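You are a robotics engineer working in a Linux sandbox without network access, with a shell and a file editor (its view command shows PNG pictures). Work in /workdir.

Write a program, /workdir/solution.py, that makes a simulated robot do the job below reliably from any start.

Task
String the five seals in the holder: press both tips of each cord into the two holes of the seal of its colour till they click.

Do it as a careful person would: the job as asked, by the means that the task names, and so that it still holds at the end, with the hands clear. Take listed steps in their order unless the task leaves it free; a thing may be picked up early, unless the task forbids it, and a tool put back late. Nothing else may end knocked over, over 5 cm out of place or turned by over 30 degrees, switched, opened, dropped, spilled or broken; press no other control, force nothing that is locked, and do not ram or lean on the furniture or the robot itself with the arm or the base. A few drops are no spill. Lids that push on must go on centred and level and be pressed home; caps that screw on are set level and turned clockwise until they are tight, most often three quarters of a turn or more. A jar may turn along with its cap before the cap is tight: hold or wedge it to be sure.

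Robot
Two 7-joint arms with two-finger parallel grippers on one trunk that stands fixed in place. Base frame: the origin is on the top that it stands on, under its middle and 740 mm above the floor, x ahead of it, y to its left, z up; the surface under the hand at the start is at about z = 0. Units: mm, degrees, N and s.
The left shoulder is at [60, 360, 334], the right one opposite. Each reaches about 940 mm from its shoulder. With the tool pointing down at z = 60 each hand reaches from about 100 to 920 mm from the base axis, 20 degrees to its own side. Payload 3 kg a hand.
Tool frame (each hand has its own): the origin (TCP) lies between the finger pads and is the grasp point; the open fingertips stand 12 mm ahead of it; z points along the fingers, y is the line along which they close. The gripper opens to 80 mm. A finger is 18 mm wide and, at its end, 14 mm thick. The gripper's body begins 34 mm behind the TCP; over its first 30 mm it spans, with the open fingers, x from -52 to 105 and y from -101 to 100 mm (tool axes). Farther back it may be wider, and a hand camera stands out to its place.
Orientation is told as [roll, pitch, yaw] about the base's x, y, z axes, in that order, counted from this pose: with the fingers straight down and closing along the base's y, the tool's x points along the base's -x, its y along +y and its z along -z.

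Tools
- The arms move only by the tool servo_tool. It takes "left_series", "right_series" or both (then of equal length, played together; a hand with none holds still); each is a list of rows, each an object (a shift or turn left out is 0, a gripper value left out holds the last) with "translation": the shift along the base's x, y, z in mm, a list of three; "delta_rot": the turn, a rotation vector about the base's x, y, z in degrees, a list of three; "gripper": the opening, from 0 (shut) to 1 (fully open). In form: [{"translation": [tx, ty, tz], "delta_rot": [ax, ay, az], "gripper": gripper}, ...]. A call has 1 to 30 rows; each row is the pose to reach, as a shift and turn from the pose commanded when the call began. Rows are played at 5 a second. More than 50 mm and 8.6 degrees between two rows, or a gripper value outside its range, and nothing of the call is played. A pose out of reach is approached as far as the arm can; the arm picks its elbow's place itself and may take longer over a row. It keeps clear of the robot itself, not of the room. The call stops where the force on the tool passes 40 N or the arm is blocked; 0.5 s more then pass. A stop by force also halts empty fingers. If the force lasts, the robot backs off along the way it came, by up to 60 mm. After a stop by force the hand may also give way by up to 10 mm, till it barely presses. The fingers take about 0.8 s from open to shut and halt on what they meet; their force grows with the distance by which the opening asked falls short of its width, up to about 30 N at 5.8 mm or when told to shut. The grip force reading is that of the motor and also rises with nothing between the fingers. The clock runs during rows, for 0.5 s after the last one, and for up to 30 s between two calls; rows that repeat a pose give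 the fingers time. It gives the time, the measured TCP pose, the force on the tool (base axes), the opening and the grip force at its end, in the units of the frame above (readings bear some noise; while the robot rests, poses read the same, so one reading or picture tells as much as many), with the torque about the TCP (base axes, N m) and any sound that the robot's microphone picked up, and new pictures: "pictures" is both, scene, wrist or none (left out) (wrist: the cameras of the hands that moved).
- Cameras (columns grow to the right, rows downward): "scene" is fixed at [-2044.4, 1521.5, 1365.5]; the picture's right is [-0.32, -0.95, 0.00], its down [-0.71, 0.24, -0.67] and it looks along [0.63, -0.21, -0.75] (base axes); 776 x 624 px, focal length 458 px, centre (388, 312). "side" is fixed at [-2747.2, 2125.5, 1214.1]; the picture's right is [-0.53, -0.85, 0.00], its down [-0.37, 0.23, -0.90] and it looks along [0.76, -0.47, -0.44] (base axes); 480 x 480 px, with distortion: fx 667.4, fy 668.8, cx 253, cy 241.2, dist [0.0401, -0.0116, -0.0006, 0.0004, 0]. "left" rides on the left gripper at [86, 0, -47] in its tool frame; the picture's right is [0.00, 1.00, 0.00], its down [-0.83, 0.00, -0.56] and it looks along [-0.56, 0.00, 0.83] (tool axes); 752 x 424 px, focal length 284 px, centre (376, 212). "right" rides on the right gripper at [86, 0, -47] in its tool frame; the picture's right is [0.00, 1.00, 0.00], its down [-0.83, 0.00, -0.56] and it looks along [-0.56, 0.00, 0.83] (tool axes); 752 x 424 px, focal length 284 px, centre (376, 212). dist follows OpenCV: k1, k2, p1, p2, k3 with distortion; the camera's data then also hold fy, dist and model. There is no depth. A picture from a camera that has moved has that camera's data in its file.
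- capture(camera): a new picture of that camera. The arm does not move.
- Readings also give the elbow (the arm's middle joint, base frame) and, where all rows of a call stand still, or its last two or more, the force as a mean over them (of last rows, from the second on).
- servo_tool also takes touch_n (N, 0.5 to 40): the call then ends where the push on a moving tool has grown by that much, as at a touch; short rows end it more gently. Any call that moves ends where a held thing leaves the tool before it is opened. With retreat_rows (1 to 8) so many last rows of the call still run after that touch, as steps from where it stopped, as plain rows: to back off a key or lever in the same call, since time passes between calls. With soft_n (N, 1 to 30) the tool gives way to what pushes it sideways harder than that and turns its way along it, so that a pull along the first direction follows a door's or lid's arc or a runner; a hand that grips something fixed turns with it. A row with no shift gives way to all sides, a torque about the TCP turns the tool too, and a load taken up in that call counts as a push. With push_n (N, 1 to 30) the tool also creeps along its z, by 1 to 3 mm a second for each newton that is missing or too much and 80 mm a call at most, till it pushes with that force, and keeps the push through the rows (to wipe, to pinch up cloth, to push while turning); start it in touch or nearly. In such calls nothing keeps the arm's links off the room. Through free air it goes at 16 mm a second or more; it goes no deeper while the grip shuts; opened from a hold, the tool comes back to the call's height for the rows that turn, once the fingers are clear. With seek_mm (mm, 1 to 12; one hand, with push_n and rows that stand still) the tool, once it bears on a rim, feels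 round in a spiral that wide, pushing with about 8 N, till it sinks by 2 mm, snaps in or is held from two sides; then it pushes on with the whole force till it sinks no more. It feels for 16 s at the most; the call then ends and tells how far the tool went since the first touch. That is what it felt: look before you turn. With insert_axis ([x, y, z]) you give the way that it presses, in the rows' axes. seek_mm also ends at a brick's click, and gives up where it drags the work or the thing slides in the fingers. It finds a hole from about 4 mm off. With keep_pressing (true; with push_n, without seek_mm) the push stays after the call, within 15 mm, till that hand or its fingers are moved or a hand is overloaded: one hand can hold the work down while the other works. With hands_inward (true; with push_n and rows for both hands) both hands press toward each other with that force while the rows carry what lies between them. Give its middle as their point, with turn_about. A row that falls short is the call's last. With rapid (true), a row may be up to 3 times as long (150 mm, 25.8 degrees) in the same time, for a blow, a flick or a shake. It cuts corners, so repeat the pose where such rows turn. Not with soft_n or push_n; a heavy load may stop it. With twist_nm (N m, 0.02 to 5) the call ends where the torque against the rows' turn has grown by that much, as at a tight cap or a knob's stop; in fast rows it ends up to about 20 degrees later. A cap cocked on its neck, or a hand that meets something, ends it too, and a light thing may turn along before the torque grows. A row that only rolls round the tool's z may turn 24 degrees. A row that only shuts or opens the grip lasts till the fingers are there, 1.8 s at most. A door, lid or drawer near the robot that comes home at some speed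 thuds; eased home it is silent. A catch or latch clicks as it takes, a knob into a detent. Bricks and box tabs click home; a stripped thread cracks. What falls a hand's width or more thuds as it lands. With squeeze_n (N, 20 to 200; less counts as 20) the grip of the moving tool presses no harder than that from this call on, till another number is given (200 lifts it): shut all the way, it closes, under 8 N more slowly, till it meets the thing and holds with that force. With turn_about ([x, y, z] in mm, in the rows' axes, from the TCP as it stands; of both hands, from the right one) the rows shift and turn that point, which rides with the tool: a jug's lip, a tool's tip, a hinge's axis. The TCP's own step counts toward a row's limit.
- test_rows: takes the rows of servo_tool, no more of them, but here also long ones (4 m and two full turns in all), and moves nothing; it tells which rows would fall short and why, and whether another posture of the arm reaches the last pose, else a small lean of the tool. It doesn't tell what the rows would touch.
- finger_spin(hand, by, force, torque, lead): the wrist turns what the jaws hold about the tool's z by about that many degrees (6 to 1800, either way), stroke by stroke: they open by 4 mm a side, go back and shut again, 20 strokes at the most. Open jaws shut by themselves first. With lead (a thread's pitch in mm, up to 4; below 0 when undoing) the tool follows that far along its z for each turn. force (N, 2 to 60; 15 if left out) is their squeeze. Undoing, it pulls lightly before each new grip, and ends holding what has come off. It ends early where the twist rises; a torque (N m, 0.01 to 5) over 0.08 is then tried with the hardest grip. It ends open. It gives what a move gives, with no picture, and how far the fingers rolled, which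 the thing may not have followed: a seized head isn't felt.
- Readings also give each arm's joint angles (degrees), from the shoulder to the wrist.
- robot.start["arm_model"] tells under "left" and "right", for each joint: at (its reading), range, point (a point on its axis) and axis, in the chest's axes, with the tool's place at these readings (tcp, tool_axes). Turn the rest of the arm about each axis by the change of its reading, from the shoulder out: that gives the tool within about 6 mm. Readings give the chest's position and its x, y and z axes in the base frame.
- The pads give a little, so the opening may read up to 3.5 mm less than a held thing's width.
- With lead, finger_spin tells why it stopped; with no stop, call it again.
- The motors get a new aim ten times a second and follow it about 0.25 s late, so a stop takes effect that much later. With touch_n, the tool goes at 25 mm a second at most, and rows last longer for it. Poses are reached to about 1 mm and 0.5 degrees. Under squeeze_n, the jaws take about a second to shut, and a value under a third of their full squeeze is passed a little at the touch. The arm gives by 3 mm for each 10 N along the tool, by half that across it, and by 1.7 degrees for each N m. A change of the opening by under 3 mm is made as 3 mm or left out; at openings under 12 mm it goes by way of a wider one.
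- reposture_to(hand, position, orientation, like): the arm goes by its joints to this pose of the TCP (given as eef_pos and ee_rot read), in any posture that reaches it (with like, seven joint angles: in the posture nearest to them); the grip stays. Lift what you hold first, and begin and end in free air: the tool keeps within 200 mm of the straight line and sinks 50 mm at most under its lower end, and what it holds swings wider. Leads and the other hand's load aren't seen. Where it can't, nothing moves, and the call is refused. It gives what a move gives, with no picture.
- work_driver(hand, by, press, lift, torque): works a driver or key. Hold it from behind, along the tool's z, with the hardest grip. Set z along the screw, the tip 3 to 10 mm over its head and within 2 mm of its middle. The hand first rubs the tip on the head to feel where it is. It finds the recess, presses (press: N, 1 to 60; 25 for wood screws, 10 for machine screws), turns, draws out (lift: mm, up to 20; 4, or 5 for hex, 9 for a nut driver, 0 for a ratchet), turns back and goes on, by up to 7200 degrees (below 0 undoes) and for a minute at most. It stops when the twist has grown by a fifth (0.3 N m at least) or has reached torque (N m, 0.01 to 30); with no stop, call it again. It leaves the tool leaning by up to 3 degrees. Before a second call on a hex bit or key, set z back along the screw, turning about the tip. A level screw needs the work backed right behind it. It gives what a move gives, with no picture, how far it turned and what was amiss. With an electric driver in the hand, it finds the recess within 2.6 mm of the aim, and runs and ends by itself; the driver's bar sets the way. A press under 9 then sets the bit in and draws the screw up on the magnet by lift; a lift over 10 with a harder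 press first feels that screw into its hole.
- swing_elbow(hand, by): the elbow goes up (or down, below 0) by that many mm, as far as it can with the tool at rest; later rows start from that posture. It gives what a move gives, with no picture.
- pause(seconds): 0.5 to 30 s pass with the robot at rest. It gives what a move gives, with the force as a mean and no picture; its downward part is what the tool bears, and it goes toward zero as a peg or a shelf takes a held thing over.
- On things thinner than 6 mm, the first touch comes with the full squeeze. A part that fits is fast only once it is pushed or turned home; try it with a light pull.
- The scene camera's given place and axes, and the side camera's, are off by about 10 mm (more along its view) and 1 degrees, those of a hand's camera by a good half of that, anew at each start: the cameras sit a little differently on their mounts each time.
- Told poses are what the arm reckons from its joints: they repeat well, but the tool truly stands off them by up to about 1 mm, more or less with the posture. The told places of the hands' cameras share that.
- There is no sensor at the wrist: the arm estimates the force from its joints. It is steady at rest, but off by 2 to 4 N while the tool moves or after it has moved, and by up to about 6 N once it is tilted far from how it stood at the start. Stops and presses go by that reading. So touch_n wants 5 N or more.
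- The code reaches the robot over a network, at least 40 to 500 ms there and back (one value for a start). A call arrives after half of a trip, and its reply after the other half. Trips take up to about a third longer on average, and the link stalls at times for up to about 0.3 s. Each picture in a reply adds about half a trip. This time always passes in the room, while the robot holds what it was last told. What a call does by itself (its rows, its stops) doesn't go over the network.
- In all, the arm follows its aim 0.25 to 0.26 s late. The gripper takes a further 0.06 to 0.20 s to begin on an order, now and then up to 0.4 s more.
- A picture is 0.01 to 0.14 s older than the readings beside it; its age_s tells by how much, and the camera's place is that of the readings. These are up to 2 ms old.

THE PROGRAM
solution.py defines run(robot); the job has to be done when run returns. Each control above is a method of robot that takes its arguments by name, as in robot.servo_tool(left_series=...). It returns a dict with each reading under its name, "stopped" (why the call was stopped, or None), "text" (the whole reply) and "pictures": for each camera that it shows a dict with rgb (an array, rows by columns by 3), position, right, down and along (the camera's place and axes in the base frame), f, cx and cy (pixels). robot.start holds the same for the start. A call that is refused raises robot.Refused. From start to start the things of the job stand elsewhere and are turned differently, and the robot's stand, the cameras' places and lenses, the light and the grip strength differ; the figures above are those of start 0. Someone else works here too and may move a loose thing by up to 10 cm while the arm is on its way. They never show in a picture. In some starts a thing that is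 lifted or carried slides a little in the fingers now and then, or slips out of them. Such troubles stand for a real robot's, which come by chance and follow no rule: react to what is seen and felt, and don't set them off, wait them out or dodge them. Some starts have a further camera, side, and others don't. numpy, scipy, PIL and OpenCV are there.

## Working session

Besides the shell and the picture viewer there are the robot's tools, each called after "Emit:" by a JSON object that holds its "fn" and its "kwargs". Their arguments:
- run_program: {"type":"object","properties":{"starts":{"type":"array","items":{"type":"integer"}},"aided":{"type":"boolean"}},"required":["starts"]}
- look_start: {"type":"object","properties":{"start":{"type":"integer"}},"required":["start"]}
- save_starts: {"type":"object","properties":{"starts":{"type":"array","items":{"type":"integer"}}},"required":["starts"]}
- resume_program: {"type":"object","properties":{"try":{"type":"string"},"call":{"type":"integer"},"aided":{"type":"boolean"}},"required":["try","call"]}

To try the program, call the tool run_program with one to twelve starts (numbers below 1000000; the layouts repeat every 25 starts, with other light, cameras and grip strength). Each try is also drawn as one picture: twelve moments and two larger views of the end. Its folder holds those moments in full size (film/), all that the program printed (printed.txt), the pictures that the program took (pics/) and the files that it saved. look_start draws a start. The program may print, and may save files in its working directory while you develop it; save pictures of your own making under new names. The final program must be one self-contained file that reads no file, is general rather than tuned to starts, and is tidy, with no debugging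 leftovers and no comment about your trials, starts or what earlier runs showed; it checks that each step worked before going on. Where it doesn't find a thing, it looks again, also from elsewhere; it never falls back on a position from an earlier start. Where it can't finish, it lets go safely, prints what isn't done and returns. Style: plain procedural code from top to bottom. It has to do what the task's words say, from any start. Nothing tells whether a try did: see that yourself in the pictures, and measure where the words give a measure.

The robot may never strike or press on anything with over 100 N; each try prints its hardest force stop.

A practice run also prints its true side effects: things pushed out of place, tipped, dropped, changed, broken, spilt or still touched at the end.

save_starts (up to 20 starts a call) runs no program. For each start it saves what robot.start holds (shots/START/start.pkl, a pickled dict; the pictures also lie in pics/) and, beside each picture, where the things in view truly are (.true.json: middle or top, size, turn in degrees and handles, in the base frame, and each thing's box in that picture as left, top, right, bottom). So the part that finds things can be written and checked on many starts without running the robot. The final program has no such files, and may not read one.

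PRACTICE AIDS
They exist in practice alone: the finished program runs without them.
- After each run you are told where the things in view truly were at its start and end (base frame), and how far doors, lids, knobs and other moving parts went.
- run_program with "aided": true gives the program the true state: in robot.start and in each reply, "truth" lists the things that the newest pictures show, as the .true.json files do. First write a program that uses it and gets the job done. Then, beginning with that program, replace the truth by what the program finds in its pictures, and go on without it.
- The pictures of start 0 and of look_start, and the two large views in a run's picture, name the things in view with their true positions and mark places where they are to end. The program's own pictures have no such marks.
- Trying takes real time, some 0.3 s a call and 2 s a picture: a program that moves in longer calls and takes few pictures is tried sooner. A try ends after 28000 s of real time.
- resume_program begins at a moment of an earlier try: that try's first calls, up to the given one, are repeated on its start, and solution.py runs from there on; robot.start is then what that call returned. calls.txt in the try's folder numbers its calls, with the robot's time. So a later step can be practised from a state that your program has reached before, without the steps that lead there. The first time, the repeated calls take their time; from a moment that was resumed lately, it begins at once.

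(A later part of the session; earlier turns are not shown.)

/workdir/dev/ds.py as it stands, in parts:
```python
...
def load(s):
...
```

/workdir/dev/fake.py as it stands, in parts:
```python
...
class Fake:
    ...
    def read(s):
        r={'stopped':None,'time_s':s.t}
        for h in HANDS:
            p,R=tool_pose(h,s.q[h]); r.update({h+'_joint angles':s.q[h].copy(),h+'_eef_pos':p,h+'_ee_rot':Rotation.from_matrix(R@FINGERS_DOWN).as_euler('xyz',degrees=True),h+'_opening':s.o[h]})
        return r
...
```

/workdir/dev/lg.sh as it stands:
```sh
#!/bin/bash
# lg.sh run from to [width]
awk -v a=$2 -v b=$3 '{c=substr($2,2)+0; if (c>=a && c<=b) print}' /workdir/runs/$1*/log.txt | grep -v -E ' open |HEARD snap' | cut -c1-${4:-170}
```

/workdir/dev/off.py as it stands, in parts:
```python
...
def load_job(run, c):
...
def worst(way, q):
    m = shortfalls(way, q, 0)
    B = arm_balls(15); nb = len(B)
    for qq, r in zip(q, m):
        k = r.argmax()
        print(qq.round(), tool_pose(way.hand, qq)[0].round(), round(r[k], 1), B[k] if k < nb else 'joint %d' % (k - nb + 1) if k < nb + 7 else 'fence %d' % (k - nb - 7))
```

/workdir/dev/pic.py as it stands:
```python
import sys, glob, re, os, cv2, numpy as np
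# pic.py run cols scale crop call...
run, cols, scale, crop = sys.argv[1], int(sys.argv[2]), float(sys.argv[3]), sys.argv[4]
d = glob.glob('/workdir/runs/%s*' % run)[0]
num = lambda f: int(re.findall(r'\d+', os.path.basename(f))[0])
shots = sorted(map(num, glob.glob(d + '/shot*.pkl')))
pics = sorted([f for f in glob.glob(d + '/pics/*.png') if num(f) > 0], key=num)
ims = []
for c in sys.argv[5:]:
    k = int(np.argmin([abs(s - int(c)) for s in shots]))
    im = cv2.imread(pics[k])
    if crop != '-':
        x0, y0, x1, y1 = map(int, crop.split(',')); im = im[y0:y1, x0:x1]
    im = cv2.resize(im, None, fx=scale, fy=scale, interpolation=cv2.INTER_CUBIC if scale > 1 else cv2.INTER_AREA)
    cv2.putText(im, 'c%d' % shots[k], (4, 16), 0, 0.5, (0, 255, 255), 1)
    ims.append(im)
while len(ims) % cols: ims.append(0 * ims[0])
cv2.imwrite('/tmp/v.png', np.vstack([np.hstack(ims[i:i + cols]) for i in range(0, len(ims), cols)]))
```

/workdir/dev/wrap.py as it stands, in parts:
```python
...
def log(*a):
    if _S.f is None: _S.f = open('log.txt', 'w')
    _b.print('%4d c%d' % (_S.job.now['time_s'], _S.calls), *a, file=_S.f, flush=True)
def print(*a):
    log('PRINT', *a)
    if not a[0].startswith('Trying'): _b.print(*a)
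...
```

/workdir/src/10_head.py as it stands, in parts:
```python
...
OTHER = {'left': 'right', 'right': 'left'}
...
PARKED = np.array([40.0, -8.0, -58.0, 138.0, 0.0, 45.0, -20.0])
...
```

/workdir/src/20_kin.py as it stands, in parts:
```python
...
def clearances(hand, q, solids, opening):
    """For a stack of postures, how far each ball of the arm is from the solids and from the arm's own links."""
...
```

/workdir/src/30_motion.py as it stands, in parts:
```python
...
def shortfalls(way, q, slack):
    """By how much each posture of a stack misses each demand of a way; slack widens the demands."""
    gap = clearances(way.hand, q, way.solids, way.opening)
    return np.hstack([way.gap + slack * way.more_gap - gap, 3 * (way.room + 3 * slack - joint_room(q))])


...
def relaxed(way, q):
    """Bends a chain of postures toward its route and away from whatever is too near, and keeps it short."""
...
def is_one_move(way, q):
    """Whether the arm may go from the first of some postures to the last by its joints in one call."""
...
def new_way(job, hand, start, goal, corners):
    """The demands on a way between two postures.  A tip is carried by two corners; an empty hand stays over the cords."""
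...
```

View /tmp/v.png

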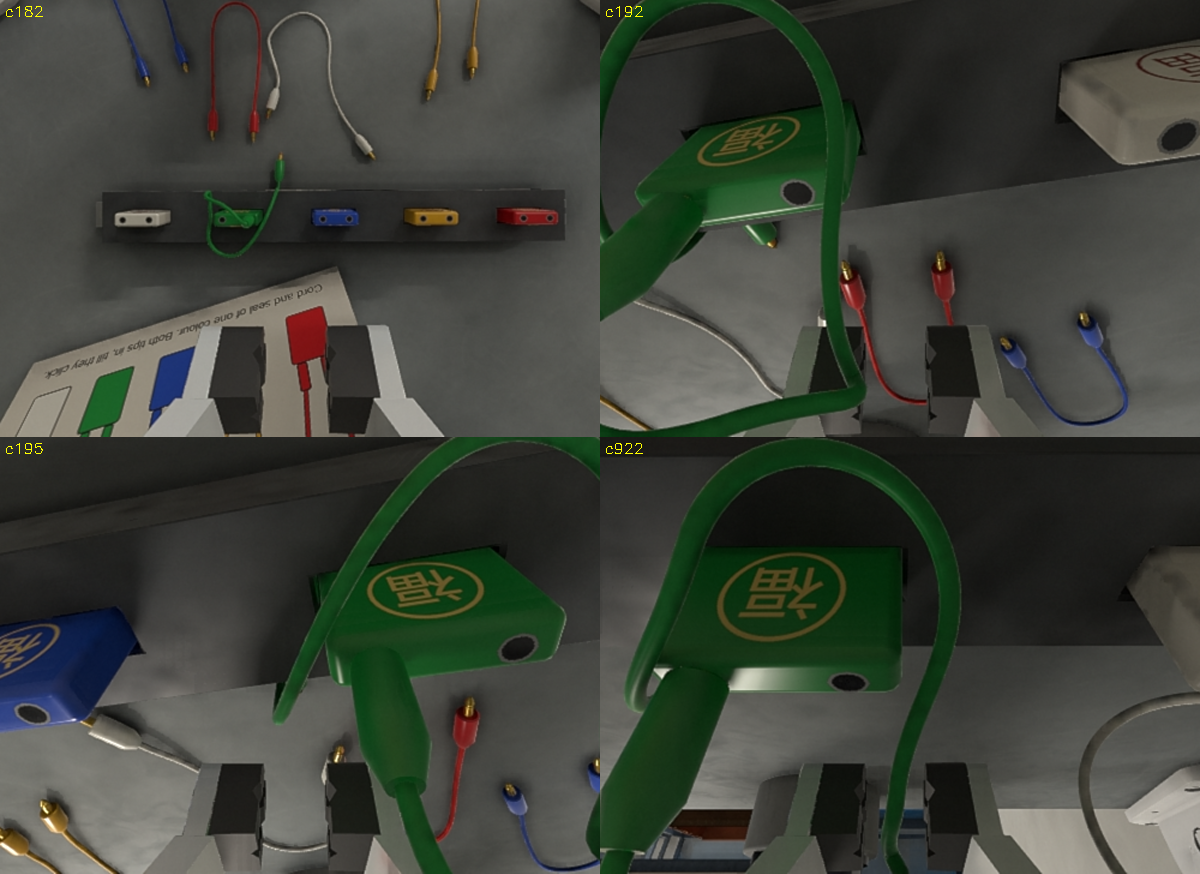

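```bash
cd /workdir && dev/lg.sh 015_start106 850 1069 150 | grep -v -E 'PRINT|survey 0|detour'; echo; dev/lg.sh 015_start107 345 412 150| grep -v -E 'PRINT|detour'; dev/lg.sh 015_start107 690 740 150| grep -v -E 'PRINT|detour'; python3 dev/pic.py 015_start106 3 0.9 126,60,626,424 860 866 868; cp /tmp/v.png /tmp/v1.png;  python3 dev/pic.py 015_start107 3 0.9 126,60,626,424 366 373 409 696 700 703; python3 -c "
import cv2,numpy as np
cv2.imwrite('/tmp/v.png',np.vstack([cv2.imread('/tmp/v1.png'),cv2.imread('/tmp/v.png')]))"
```

```text
1292 c860 STEP white move right [207.  -48.5   4. ] (40, 0, 0) 2.4
1315 c874 STEP white move right [207.  -48.5   4. ] (40, 0, 0) 2.1
1337 c888 STEP white move right [206.9 -48.3   4. ] (20, 0, 0) 3.0
1351 c896 fit [205.2 -49.1   4.4] 12 7 T-me [ 2.8  0.1 -0.4] yaw -80.0 tilt 90
1353 c898 STOPPED servo_tool stopped in row 6 (right hand): the force on the tool changed by as much as was asked; the 
1355 c898 high 7.545507260638082 
1366 c905 choices [('white', 22.2)]
1366 c905 STEP white move right [207.9 -48.3   4. ] (40, 0, 0) 2.3
1389 c919 STEP white move right [207.9 -48.1   4. ] (40, 0, 0) 2.6
1411 c932 STEP white move right [207.9 -48.1   4. ] (40, 0, 0) 2.6
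1432 c945 choices [('white', 36.0)]
1432 c945 STEP white move right [207.9 -48.1   4. ] (40, 0, 0) 2.9
1455 c959 STEP white move right [207.9 -48.3   4. ] (20, 0, 0) 3.7
1468 c967 fit [205.2 -49.1   3.9] 12 6 T-me [2.8 0.1 0.1] yaw -80.0 tilt 90
1471 c969 STOPPED servo_tool stopped in row 5 (right hand): the force on the tool changed by as much as was asked; the 
1472 c969 high 8.14550726063808 
1483 c976 STEP white move right [208.  -48.5   4. ] (0, 180, 0) 3.0
1497 c984 fit [207.3 -48.    3.1] 12 4 T-me [ 0.7 -1.   0.9] yaw -80.0 tilt 90
1503 c987 gripped 2.5 [-0.6  0.8  2.6] 6.6 
1505 c988 lay [ 119.4 -140.7    4. ] -180 0.8 False False
1529 c1001 STEP white move left [ 119. -153.    4.] (20, 0, 0) 0.0
1544 c1009 fit [ 119.1 -154.3    4.4] 176 -2 T-me [-1.1  0.3 -0.4] yaw -95.0 tilt 90
1550 c1012 gripped 1.2 [ 0.3 -0.8  1.3] 6.6 
1551 c1013 lay [ 119.2 -110.7    4. ] -180 1.2 False False
1566 c1023 STEP white press left [ 119. -114.    4.] (45, 0, 0) 0.0
1573 c1029 fit [ 119.2 -114.2    5.3] 180 0 T-me [-0.2  0.2 -1.3] yaw -90.0 tilt 90
1583 c1036 gripped -0.1 [ 0.7 -0.7 -0.1] 6.6  3.2:-1 2.2:-0 1.7:1 1.7:3
1586 c1039 held 0.25 -0.25 brass 1.00 T-me [-0.5  0.7  0.4] yaw -91.0 tilt 90
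1586 c1039 press 1 -40 46
1601 c1048 held -0.25 -0.25 brass 1.00 T-me [ 0.5  0.2 -0.3] yaw 119.0 tilt 1
1601 c1048 holes [ 271.7 -179.8   54.1] [] [[271.0, -180.0, 31.0]]
1604 c1051 above 0 0 [ 271.6 -169.3   54.1] T-me [ 0.4 -0.7  0.4] yaw 118.0 tilt 0 [[271.0, -180.0, 31.0]]
1612 c1058 probe 0  3.6:1 2.7:3 2.2:5 1.8:7 0.7:9 0.1:12
1618 c1063 pushed True  5.8:14 5.7:15 5.4:19 2.1:14

 450 c345 fit [ 175.5 -140.7    3.9] 39 2 T-me [ 0.5 -0.3  0.1] yaw -51.0 tilt 90
 455 c348 gripped 1.0 [ 0.3 -0.2  0.9] 6.5 
 456 c349 lay [131.8  89.7   4. ] -180 0.2 True False
 469 c358 STOPPED servo_tool stopped in row 6 (right hand): the force on the tool changed by as much as was asked; the 
 480 c365 survey 0 re(131,90,180)(181,-79,-130)
 480 c365 STEP red move right [181.4 -79.1   4. ] (20, 180, 0) 15.7
 491 c373 fit [182.3 -78.4   5. ] -128 -9 T-me [-1.3  0.4 -0. ] yaw -66.0 tilt 77
 493 c375 STOPPED servo_tool stopped in row 6 (right hand): the force on the tool changed by as much as was asked; the 
 495 c375 high 5.945507260638081 
 503 c382 survey 0 re(183,-80,-130)(132,93,180)
 503 c382 STEP red move right [183.4 -80.1   4. ] (20, 180, 0) 17.2
 514 c390 fit [184.6 -78.8   5.4] -131 0 T-me [-1.6 -0.2 -0.4] yaw -47.0 tilt 85
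 516 c392 STOPPED servo_tool stopped in row 6 (right hand): the force on the tool changed by as much as was asked; the 
 518 c392 high 6.14550726063808 
 527 c399 survey 0 re(185,-80,-130)(132,93,180)
 527 c399 STEP red move left [185.2 -80.7   4. ] (40, 180, 0) 16.5
 887 c690 pushed True  5.8:13 5.3:15 3.1:14 1.7:14
 899 c697 survey 0 re(133,94,180)(184,-80,-140)
 899 c697 choices [('red', 17.6)]
 899 c697 STEP red move left [184.8 -81.    4. ] (40, 180, 0) 0.0
 912 c708 survey 0 re(133,94,180)(185,-79,-140)
 912 c708 STEP red move left [185.8 -80.    4. ] (40, 180, 0) 0.0
 925 c719 survey 0 re(185,-79,-140)(132,94,180)
 925 c719 STEP red move left [185.5 -79.3   4. ] (0, 0, 0) 2.1
 933 c726 fit [186.9 -79.    3.1] -137 -3 T-me [-1.9 -1.   0.9] yaw -46.0 tilt 90
 944 c733 gripped 0.5 [-0.  -0.9  0.6] 6.5 
 946 c734 lay [131.7 139.7   4. ] -180 0.9 False False
 952 c739 STOPPED servo_tool stopped in row 6 (left hand): the force on the tool changed by as much as was asked; the c
```

View /tmp/v.png

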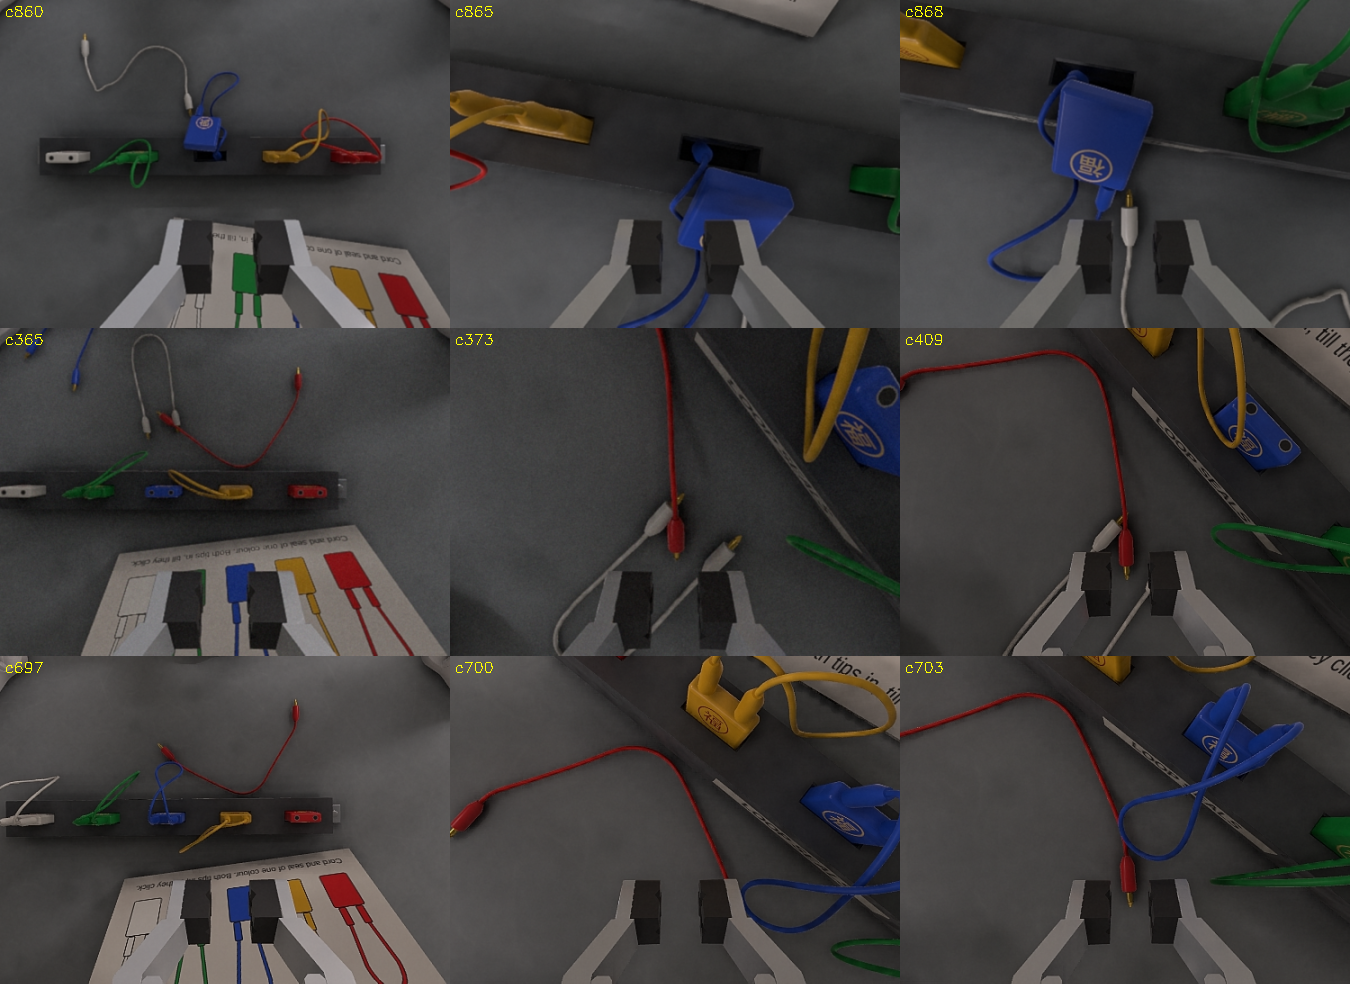

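```bash
cd /workdir && dev/lg.sh 015_start106 30 262 150 | grep -v -E 'detour|mount'; python3 dev/pic.py 015_start106 4 0.8 150,40,600,330 42 65 88 108 165 187 216 240
```

```text
  48 c30 chart (array([372.7,  82. ,  -0. ]), -7.0)
  53 c33 survey 0 re(153,-104,29)(173,-136,29) go(142,161,-30)(123,127,-30) bl(328,-239,-40)(351,-204,-40) gr(195,66,29)(176,99,29) wh(207,-50,10)(215
  53 c33 choices [('red', 6.6), ('gold', 6.9), ('blue', -44.0), ('green', 4.4), ('white', 0)]
  53 c33 STEP blue move right [ 351.5 -204.4    4. ] (0, 0, 0) 0.0
  73 c41 fit [ 347.4 -204.     3.7] -34 -6 T-me [ 1.6 -1.   0.3] yaw -125.0 tilt 90
  79 c44 gripped 1.0 [-0.2  0.3  0.1] 6.6 
  80 c45 lay [119.1 -80.6   4. ] -180 1.7 True True
 108 c61 survey 0 bl(118,-83,180)(188,-18,170)
 108 c61 STEP blue move right [118. -83.   4.] (40, 0, 0) 0.0
 121 c67 fit [118.5 -83.    3.3] -179 -2 T-me [-0.5 -1.   0.7] yaw 90.0 tilt 90
 127 c70 gripped 0.8 [ 0.4 -0.2  0.9] 6.6 
 129 c71 lay [105.9 -50.6   4. ] -180 3.6 True False
 147 c84 survey 0 bl(154,57,-120)(106,-53,180)
 147 c84 STEP blue move right [154.5  57.7   4. ] (0, 0, 0) 1.8
 158 c91 fit [154.2  59.    2.9] -119 -2 T-me [-0.2 -2.   1.1] yaw 151.0 tilt 90
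 164 c94 gripped 2.3 [ 1.  -0.4  2.1] 6.6 
 166 c95 lay [118.2  59.4   4. ] -180 4.5 False False
 183 c107 survey 0 bl(106,-54,180)(117,58,180)
 183 c107 STEP blue press right [106. -54.   4.] (45, 0, 0) 1.0
 191 c113 fit [105.9 -52.9   3. ] 180 -1 T-me [ 0.1 -1.1  1. ] yaw -91.0 tilt 90
 199 c119 gripped 1.3 [0.9 2.  1.3] 6.6  3.8:1 3.4:3 3.1:7
 202 c122 held 0.25 0.25 brass 1.00 T-me [ 0.  -0.1 -0.8] yaw -93.0 tilt 89
 202 c122 press 0 48 46
 216 c131 held 0.0 0.0 brass 1.00 T-me [-0.8 -0.8  0.4] yaw 69.0 tilt 1
 216 c131 holes [270.7 -19.6  54.1] [array([-0.3, -0.6]), array([-0.4, -0.6])] [[271.0, -20.0, 31.0]]
 220 c134 above 0 0 [270.6 -30.4  54.1] T-me [-0.6 -0.6 -0.6] yaw 69.0 tilt 1 [[271.0, -20.0, 31.0]]
 227 c140 probe -2  3.6:-1 2.4:0 1.6:2 0.4:3 -1.0:5
 228 c141 pushed False 
 235 c147 tail 0 0 [-1.   0.4  0.9 -0.1 -0.5 -0.4  0.5] T-me [ 0.4 -0.6  4.4] yaw 69.0 tilt 3 3.2
 243 c155 tailed True  13.1:0 12.7:3 12.6:5 11.4:8 10.4:8 9.5:7 T-me [0.4 0.4 1.4] yaw 69.0 tilt 2 3.2
 258 c163 survey 0 bl(185,34,170)
 258 c163 STEP blue move right [185.1  34.7   4. ] (20, 0, 0) 0.0
 267 c169 fit [187.3  35.    2.6] 165 -3 T-me [-1.3 -0.   1.4] yaw 75.0 tilt 90
 273 c172 gripped 0.6 [ 0.  -0.4  0.5] 6.6 
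 274 c173 lay [119.  -90.9   4. ] -180 4.4 False False
 290 c184 survey 0 bl(119,-91,180)
 290 c184 STEP blue press right [119. -91.   4.] (45, 0, 0) 0.0
 298 c190 fit [118.8 -90.5   3.9] -179 -1 T-me [ 0.2 -0.5  0.1] yaw 90.0 tilt 90
 308 c197 gripped -0.1 [ 0.6  0.7 -0.1] 6.6  3.1:2 2.1:1 1.7:3 1.7:6
 311 c200 held 0.25 0.25 brass 1.00 T-me [ 1.2 -0.2  0.5] yaw -88.0 tilt 90
 311 c200 press 1 48 48
 325 c209 held -0.25 0.0 brass 0.99 T-me [-0.2 -0.5 -0.7] yaw 68.0 tilt 0
 325 c209 holes [270.6 -20.   54.1] [] [[283.0, -17.0, 55.0]]
 327 c210 PRINT Trying again: the hand fell short of its aim.
 327 c210 lay [105.5 -10.9   4. ] -180 3.1 False False
 351 c224 survey 0 bl(107,-13,180)
 351 c224 STEP blue press right [107. -13.   4.] (45, 0, 0) 0.8
 358 c230 fit [107.  -11.6   3.5] -179 -3 T-me [ 0.  -0.4  0.5] yaw -100.0 tilt 86
 367 c236 gripped 1.5 [ 0.1 -1.6  1.1] 6.6  3.8:2 3.8:4 3.3:7
 370 c239 held 0.25 0.5 brass 1.00 T-me [ 0.6 -0.8 -0.2] yaw -98.0 tilt 87
 370 c239 press 1 48 48
 384 c248 held 0.25 0.25 brass 1.00 T-me [-0.6 -0.   1.2] yaw 70.0 tilt 4
 384 c248 holes [270.6 -20.   54.1] [] [[244.0, -28.0, 35.0]]
 388 c251 above 0 0 [270.5  -9.5  54.1] T-me [-0.5 -0.5  1.4] yaw 70.0 tilt 4 [[244.0, -28.0, 35.0]]
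 393 c256 probe -1  3.2:-1 1.6:-1 0.2:-1 -0.7:-1
 399 c261 pushed False  3.5:-1 2.4:-1 0.9:-1 -0.5:-1
```

```bash
cd /workdir && sed -n '195,212p' runs/015_start106/calls.txt | cut -c1-220; python3 dev/pic.py 015_start106 2 0.9 - 184 200 206 209
```

```text
195 305.7 s servo_tool
196 306.7 s servo_tool
197 308.0 s servo_tool
198 309.6 s servo_tool
199 311.0 s pause
200 311.3 s capture
201 313.7 s reposture_to
202 316.5 s reposture_to
203 318.8 s reposture_to
204 320.3 s reposture_to
205 321.6 s pause
206 322.0 s capture
207 323.6 s servo_tool
208 325.0 s pause
209 325.3 s capture
210 327.2 s servo_tool
211 329.6 s reposture_to
212 332.5 s reposture_to
```

View /tmp/v.png

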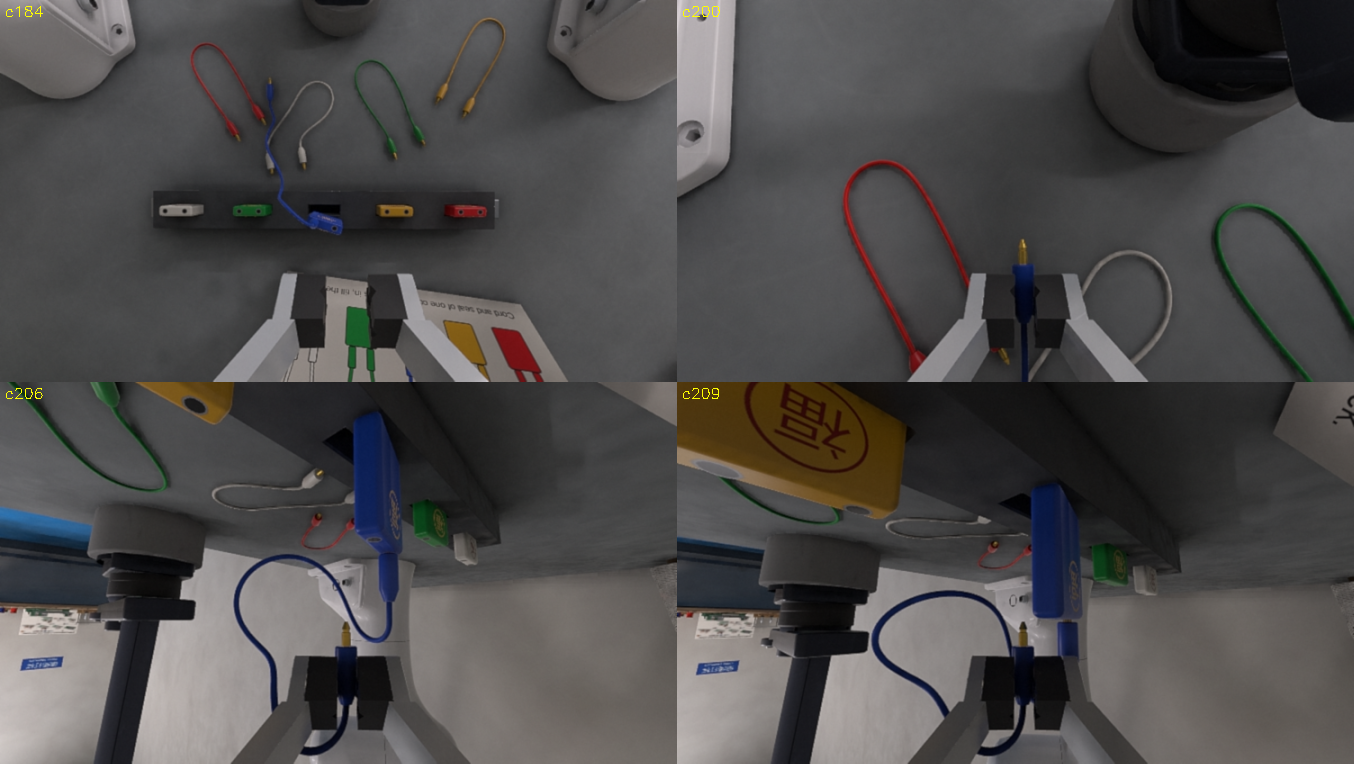

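```bash
cd /workdir && python3 - <<'E'
import pickle,glob,re
for f in sorted(glob.glob('runs/015_start106/shot*.pkl'), key=lambda f:int(re.findall(r'\d+',f)[-1])):
    n=int(re.findall(r'\d+',f)[-1])
    if 130<n<190:
        s=pickle.load(open(f,'rb')); print(n, s['place'].round(), s['q'].round(), [(t['centre'],t.get('tilt')) for t in s['truth'] if t['name']=='blue seal'])
E
sed -n '154,184p' runs/015_start106/calls.txt | awk '{printf "%s:%s ", $1, substr($4,1,3)}'; python3 dev/pic.py 015_start106 3 0.9 126,0,626,424 155 163 169
```

```text
131 [278. -22. 104.] [  48.   24.    7.  122.    2.   78. -174.] [([271.0, -20.0, 31.0], 0)]
134 [278. -22.  82.] [  48.   27.    7.  122.    2.   75. -174.] [([271.0, -20.0, 31.0], 0)]
147 [271. -31.  93.] [  48.    5.    8.  158.   -2.   17. -169.] [([271.0, -20.0, 31.0], 1)]
155 [272. -29.  88.] [  48.    6.    8.  157.   -3.   16. -169.] [([271.0, -20.0, 31.0], 0)]
163 [288.  -0. 249.] [ 38.  -1.  10. 132.  25.  75.  35.] [([283.0, -17.0, 55.0], 0)]
166 [192.  85.  65.] [ 56.  20.  14. 139.  32.  29.  50.] []
169 [183.  34.  60.] [ 53.  16.  17. 148.  37.  26.  44.] [([283.0, -17.0, 55.0], 0)]
184 [288.   0. 249.] [ 47.  -1.   0. 132.  25.  75.  35.] [([283.0, -17.0, 55.0], 0)]
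187 [128. -41.  65.] [ 44.  14.  17. 152.  47.  50.  19.] [([283.0, -17.0, 55.0], 0)]
154:pau 155:cap 156:ser 157:ser 158:ser 159:ser 160:rep 161:rep 162:pau 163:cap 164:rep 165:pau 166:cap 167:ser 168:pau 169:cap 170:ser 171:ser 172:ser 173:ser 174:rep 175:rep 176:ser 177:ser 178:ser 179:ser 180:ser 181:rep 182:rep 183:pau 184:cap 
```

```bash
cd /workdir && dev/lg.sh 015_start122 212 232 190; echo; dev/lg.sh 015_start122 585 800 150 | grep -v -E 'PRINT|detour|survey|choices'; echo; dev/lg.sh 015_start122 880 911 150 | grep -v -E 'NOWAY|view'; echo; dev/lg.sh 015_start114 545 600 150
```

```text
 308 c216 survey 0 bl(129,51,180)(159,-59,-149)
 308 c216 STEP blue move right [159.8 -59.    4. ] (20, 0, -70) 1.7
 317 c223 fit [160.6 -57.    6.7] -150 6 T-me [ 0.4 -2.  -2.7] yaw -58.0 tilt 90
 320 c226 STOPPED servo_tool stopped in row 1 (right hand): the force on the tool passed its limit at 52 N (the reading
 321 c226 gripped 1.0 [0.4 0.4 3.4] 0.0 
 323 c227 lay [118.5  89.7   4. ] -180 1.0 False False

 819 c589 STEP gold move right [145.  -1.   4.] (40, 0, 25) 0.5
 831 c597 fit [143.8  -2.8  21.9] 85 -24 T-me [ -1.8  -8.2 -12.9] yaw -176.0 tilt 90
 839 c602 gripped 1.0 [-0.5  0.3  1. ] 0.0 
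 854 c615 STEP gold move right [144.4  -1.9   4. ] (40, 0, 25) 0.0
 864 c622 fit [146.9  -0.1  15.6] 85 -38 T-me [  1.1   0.1 -11.6] yaw -175.0 tilt 90
 875 c629 gripped 0.2 [-0.5  0.1  0.4] 0.0 
 891 c642 STEP gold move left [144.5 -38.9   4. ] (40, 0, 25) 0.7
 907 c653 fit [142.9 -45.   11.3] -102 8 T-me [-0.9 34.  -2.3] yaw -176.0 tilt 90
 918 c660 STOPPED servo_tool stopped in row 1 (left hand): the force on the tool passed its limit at 40 N (the readings
 919 c660 gripped 0.6 [ 0.8 -0.2  2.9] 0.4 
 940 c676 STEP gold move left [139. -62.   4.] (0, 0, 0) 0.5
 953 c683 fit [146.5 -24.5  14. ] 45 20 T-me [-5.5 13.5 -4. ] yaw 162.0 tilt 94
 965 c690 gripped 0.9 [-0.7  0.4  0.9] 0.0 
 966 c691 lay [131.5 109.9   4. ] -180 0.2 True False
 984 c703 STEP gold move left [146.3 -40.8   4. ] (20, 0, 0) 6.4
 991 c709 fit [151.4 -43.6  11.2] 87 -4 T-me [ 3.6 37.6 -7.2] yaw 177.0 tilt 90
 998 c714 gripped 2.1 [ 1.3 -1.3  2.3] 0.0 
1005 c721 STEP gold move left [156.5  -8.9   4. ] (20, 0, -70) 0.2
1015 c729 fit [158.5  -8.8   8.4] 94 2 T-me [-1.5  0.8 -4.4] yaw -175.0 tilt 90
1020 c732 gripped 1.1 [ 0.8 -0.5  2. ] 0.0 
1022 c733 lay [131.6  79.9   4. ] -180 0.6 False False
1049 c753 STEP gold move left [140.3 -13.1   4. ] (0, 180, 70) 0.1
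1060 c761 fit [147.7  -8.8  10. ] 102 -10 T-me [-5.7  0.8 -6. ] yaw 177.0 tilt 90
1066 c766 STOPPED servo_tool stopped in row 6 (left hand): the force on the tool changed by as much as was asked; the c
1068 c766 high 3.940498530282639 
1088 c782 STEP gold move left [151.3 -15.3   4. ] (0, 180, -25) 3.6
1099 c790 fit [139.2 -14.1   7.7] 100 4 T-me [ 1.8  4.1 -3.7] yaw -178.0 tilt 90
1110 c797 gripped 0.5 [-0.1  0.1  0.9] 6.4 
1111 c798 lay [131.4 139.9   4. ] -180 0.6 True False

1222 c885 fit [178.2 -16.    5.1] 155 -3 T-me [-1.2  1.  -1.1] yaw 64.0 tilt 90
1227 c888 gripped 1.1 [-0.1 -0.2  1.1] 6.4 
1228 c889 lay [118.4  58.5   4. ] -180 0.9 False False
1243 c898 detour 5 [102.0, 6.0, -23.0, 168.0, 24.0, 6.0, 56.0] [90.0, 19.0, -21.0, 116.0, 22.0, 66.0, 26.0]
1252 c902 survey 2 go(269,128,70)
1252 c902 choices [('red', 4.1)]
1252 c902 STEP red move left [148.7 -49.7   4. ] (0, 0, 0) 0.0
1263 c909 fit [147.4 -49.8   5.3] -17 -2 T-me [ 0.6  0.8 -1.3] yaw -108.0 tilt 90
1265 c911 STOPPED servo_tool stopped in row 6 (left hand): the force on the tool changed by as much as was asked; the c

 748 c551 survey 0 bl(123,-185,10)(112,-234,0) wh(189,-40,0)(187,-77,-10)
 748 c551 choices [('blue', 6.2), ('white', 12.0)]
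 748 c551 STEP blue move right [ 123.1 -185.5    4. ] (40, 180, 0) 0.1
 763 c558 fit [ 122.1 -184.7    3.3] 12 1 T-me [ 0.9 -0.3  0.7] yaw 102.0 tilt 90
 768 c561 gripped 1.1 [0.  0.3 1.1] 6.6 
 769 c562 lay [ 119.3 -139.8    4. ] -180 1.2 False False
 769 c562 NOWAY right [139.9, 18.9, -77.5, 169.0, 56.9, 58.9, -6.8] [136.6, 33.1, -14.6, 163.5, 106.1, -26.0, -160.0]
 769 c562 PRINT Trying again: there is no clear way to the next posture.
 781 c570 survey 0 bl(121,-186,10)(110,-234,0)
 781 c570 STEP blue move right [ 121.9 -186.1    4. ] (-15, 0, 25) 0.0
 787 c571 NOWAY right [136.7, 23.6, -94.0, 130.0, 42.6, 86.8, 20.0] [80.0, 19.4, -14.8, 151.8, -150.1, -25.5, 1.7]
 787 c571 PRINT Trying again: there is no clear way to the next posture.
 792 c576 survey 0 bl(122,-186,10)(111,-234,0)
 792 c576 STEP blue move right [ 122.1 -186.5    4. ] (-15, 0, 25) 0.0
 798 c577 NOWAY right [136.7, 23.6, -94.0, 130.0, 42.6, 86.8, 20.0] [79.9, 19.4, -14.7, 151.9, -150.2, -25.5, 1.7]
 798 c577 PRINT Trying again: there is no clear way to the next posture.
 803 c582 survey 0 bl(122,-186,10)(111,-234,0) wh(187,-77,-10)(189,-40,0)
 803 c582 choices [('blue', 23.6), ('white', 11.2)]
 803 c582 STEP white move right [188.  -77.5   4. ] (20, 0, 0) 0.0
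 803 c582 detour 1 [137.0, 24.0, -94.0, 130.0, 43.0, 87.0, 20.0] [93.0, 9.0, -25.0, 158.0, -60.0, 18.0, -44.0]
 820 c590 fit [185.  -76.8   3.9] -12 2 T-me [ 2.  -1.2  0.1] yaw -103.0 tilt 90
 826 c593 gripped 0.4 [0.5 0.2 0.5] 6.6 
 827 c594 lay [ 119.2 -149.5    4. ] -180 1.3 False False
 827 c594 REFUSED reposture_to it found no way there; nothing right [90.0, 6.0, -26.0, 164.0, -71.0, 18.0, -34.0] [59.0, 1.0, -14.0, 166.0, -116.0, -7
 831 c596 REFUSED reposture_to it found no way there; nothing right [66.0, 1.0, -22.0, 166.0, -115.0, -8.0, -98.0] [37.0, 23.0, 8.0, 148.0, -155.0, -2
 836 c600 STOPPED servo_tool stopped in row 6 (right hand): the force on the tool changed by as much as was asked; the 
```

```bash
cd /workdir && python3 dev/pic.py 015_start122 3 1.0 150,60,620,400 216 220 223 589 594 597 615 619 622
```

```text
(no output)
```

View /tmp/v.png

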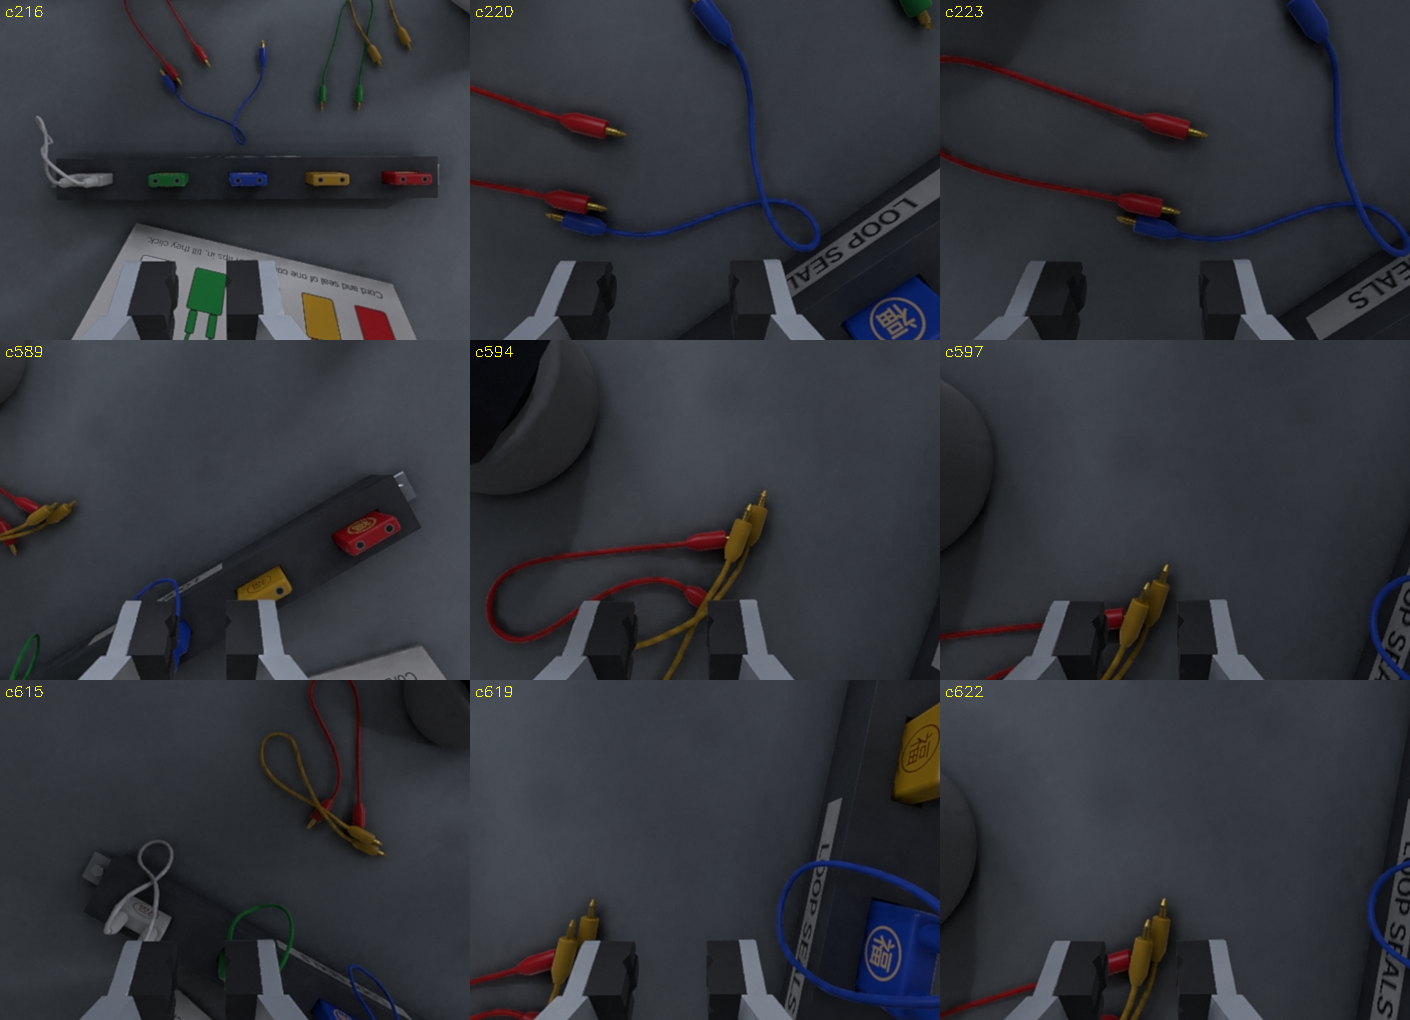

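```bash
cd /workdir && cat > dev/drag.py <<'E'
import sys, glob, re
for f in sorted(glob.glob('/workdir/runs/%s*/log.txt' % sys.argv[1])):
    L = open(f).read().split('\n'); out = []
    for i, l in enumerate(L):
        m = re.search(r'STEP (\w+) press (\w)\w+ \[(.*?)\]', l)
        if not m: continue
        c = m.group(1)[:2]; p = [float(v) for v in m.group(3).split()]
        def tips(rng):
            for j in rng:
                if ' survey ' in L[j]:
                    s = re.search(c + r'((\([-\d,]+\))*)', L[j].split('survey')[1])
                    return [tuple(map(int, t.split(','))) for t in re.findall(r'\(([-\d,]+)\)', s.group(1))] if s else []
        a, b = tips(range(i, 0, -1)), tips(range(i, len(L)))
        pr = next((re.search(r' press (\d) (-?\d+)', x).group(2) for x in L[i:i + 12] if re.search(r'c\d+ press (\d) (-?\d+)', x)), None)
        if a and len(a) == 2 and pr:
            mate = max(a, key=lambda t: abs(t[0] - p[0]) + abs(t[1] - p[1]))
            out.append('%s%s az%s dy%d %d>%s' % (c, m.group(2), pr, mate[1] - p[1], mate[0], b and '%d@%d' % (b[0][0], b[0][2])))
    print(f[-11:-8], ' | '.join(out))
E
python3 dev/drag.py 015
```

```text
100 grr az-48 dy-41 132>227@170 | gor az56 dy81 132>132@180 | rer az40 dy-42 118>118@180 | whr az-40 dy-121 129>174@-149 | bll az-124 dy-51 131>132@180
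106 blr az48 dy112 117>185@170 | grr az-33 dy-103 134>195@-140 | rel az40 dy-43 133>133@180 | gor az40 dy-38 129>129@170 | whl az-40 dy-66 132>None
107 grr az-40 dy71 119>119@180 | gor az132 dy40 129>124@130 | bll az-124 dy108 127>126@180 | whl az-40 dy-41 132>140@-149 | rer az132 dy45 128>128@170
114 rer az-40 dy-29 131>132@180 | grr az40 dy-40 131>132@180 | gor az-40 dy41 119>118@180 | whr az33 dy-70 133>133@-149 | bll az40 dy56 131>131@180
121 rer az-40 dy44 131>134@150 | blr az40 dy38 196>203@-19 | whr az40 dy-37 131>133@180 | grr az40 dy-43 120>119@180 | gor az-40 dy-41 119>120@-160
122 whr az124 dy-47 133>151@-140 | blr az48 dy48 130>129@180 | grr az124 dy-133 106>111@-149 | gol az40 dy-130 167>177@150 | rel az33 dy-43 117>117@180
```

```bash
cd /workdir && cat > /tmp/b.py <<'E'
exec(open('/workdir/dev/off.py').read())
cases = [('015_start122', 898, 'left', [102.4, 6.5, -23.1, 168.5, 23.9, 6.4, 55.9], [88.4, -23.9, -26.0, 143.6, 6.6, 66.0, 62.0]),
 ('015_start114', 571, 'right', [136.7, 23.6, -94.0, 130.0, 42.6, 86.8, 20.0], [80.0, 19.4, -14.8, 151.8, -150.1, -25.5, 1.7]),
 ('015_start100', 182, 'right', [50.4, -1.1, -3.0, 132.1, 25.3, 75.0, 35.2], [-17.4, 20.5, 62.9, 161.1, -63.8, 20.3, -63.7])]
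for run, c, hand, a, b in cases:
    job = load_job(run, c); a, b = np.array(a), np.array(b)
    job.now[OTHER[hand] + '_joint angles'] = PARKED
    way = new_way(job, hand, a, b, None)
    q = relaxed(way, np.linspace(a, b, 2 * int(np.abs(b - a).max() / 22) + 7))
    m = shortfalls(way, q, 0).max(1)
    print(run, 'ends gap', clearances(hand, np.array([a, b]), way.solids, 15).min(1), [int(is_one_move(way, q[i:i+2])) for i in range(len(q)-1)])
    bad = [i for i in range(len(q)-1) if not is_one_move(way, q[i:i+2])][:1]
    for i in bad: worst(way, np.linspace(q[i], q[i+1], 4))
    worst(way, q[[m.argmax()]])
E
python3 /tmp/b.py
```

```text
015_start122 ends gap [14.6 52.9] [0, 1, 1, 1, 1, 1, 1, 1, 1, 1]
[102.   6. -23. 168.  24.   6.  56.] [155.  59.  58.] -2.0 [  6.  91.   0. -59.  22.]
[102.   5. -23. 167.  23.   8.  56.] [155.  46.  67.] 1.3 [  6.  91.   0. -59.  22.]
[101.   4. -23. 166.  23.  10.  56.] [155.  33.  76.] -3.5 [  6.  91.   0. -59.  22.]
[101.   2. -23. 165.  22.  12.  57.] [155.  21.  87.] -14.1 [  6.  91.   0. -59.  22.]
[102.   6. -23. 168.  24.   6.  56.] [155.  59.  58.] -2.0 [  6.  91.   0. -59.  22.]
015_start114 ends gap [61.4 27.3] [1, 1, 1, 1, 1, 1, 1, 1, 1, 1, 1, 1, 1, 1, 1, 1, 1, 1, 1, 1, 0, 1]
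[  85.   13.  -23.  152. -134.  -18.    3.] [120. -73.  79.] -13.8 [  6.   0. -83. -52.  22.]
[  84.   14.  -22.  153. -137.  -19.    2.] [107. -98.  72.] 3.9 [  6.   0. -83. -52.  22.]
[  83.   16.  -21.  154. -141.  -21.    2.] [  95. -124.   67.] 6.8 [  6.   0. -83. -52.  22.]
[  82.   17.  -19.  155. -144.  -23.    2.] [  84. -150.   65.] -11.9 [  6.   0. -83. -52.  22.]
[  82.   17.  -19.  155. -144.  -23.    2.] [  84. -150.   65.] -11.9 [  6.   0. -83. -52.  22.]
015_start100 ends gap [61.4 18.8] [1, 1, 1, 1, 1, 1, 1, 1, 1, 1, 1, 1, 0, 1]
[ -7.  10.  56. 154. -51.  29. -49.] [301. -58.  94.] -12.4 [ 6.   0.  14.5  2.  12. ]
[ -8.  12.  58. 156. -53.  27. -52.] [275. -57.  83.] 14.6 [  6.    0.  -14.5   2.   12. ]
[ -9.  14.  60. 158. -55.  25. -54.] [249. -56.  74.] 14.5 [  6.    0.  -14.5   2.   12. ]
[-10.  16.  62. 159. -57.  24. -57.] [222. -56.  68.] -12.6 [  6.    0.  -14.5   2.   12. ]
[-17.  20.  63. 161. -64.  20. -64.] [220. -68.  62.] -4.8 [  4.   0.  90. -90.  36.]
```

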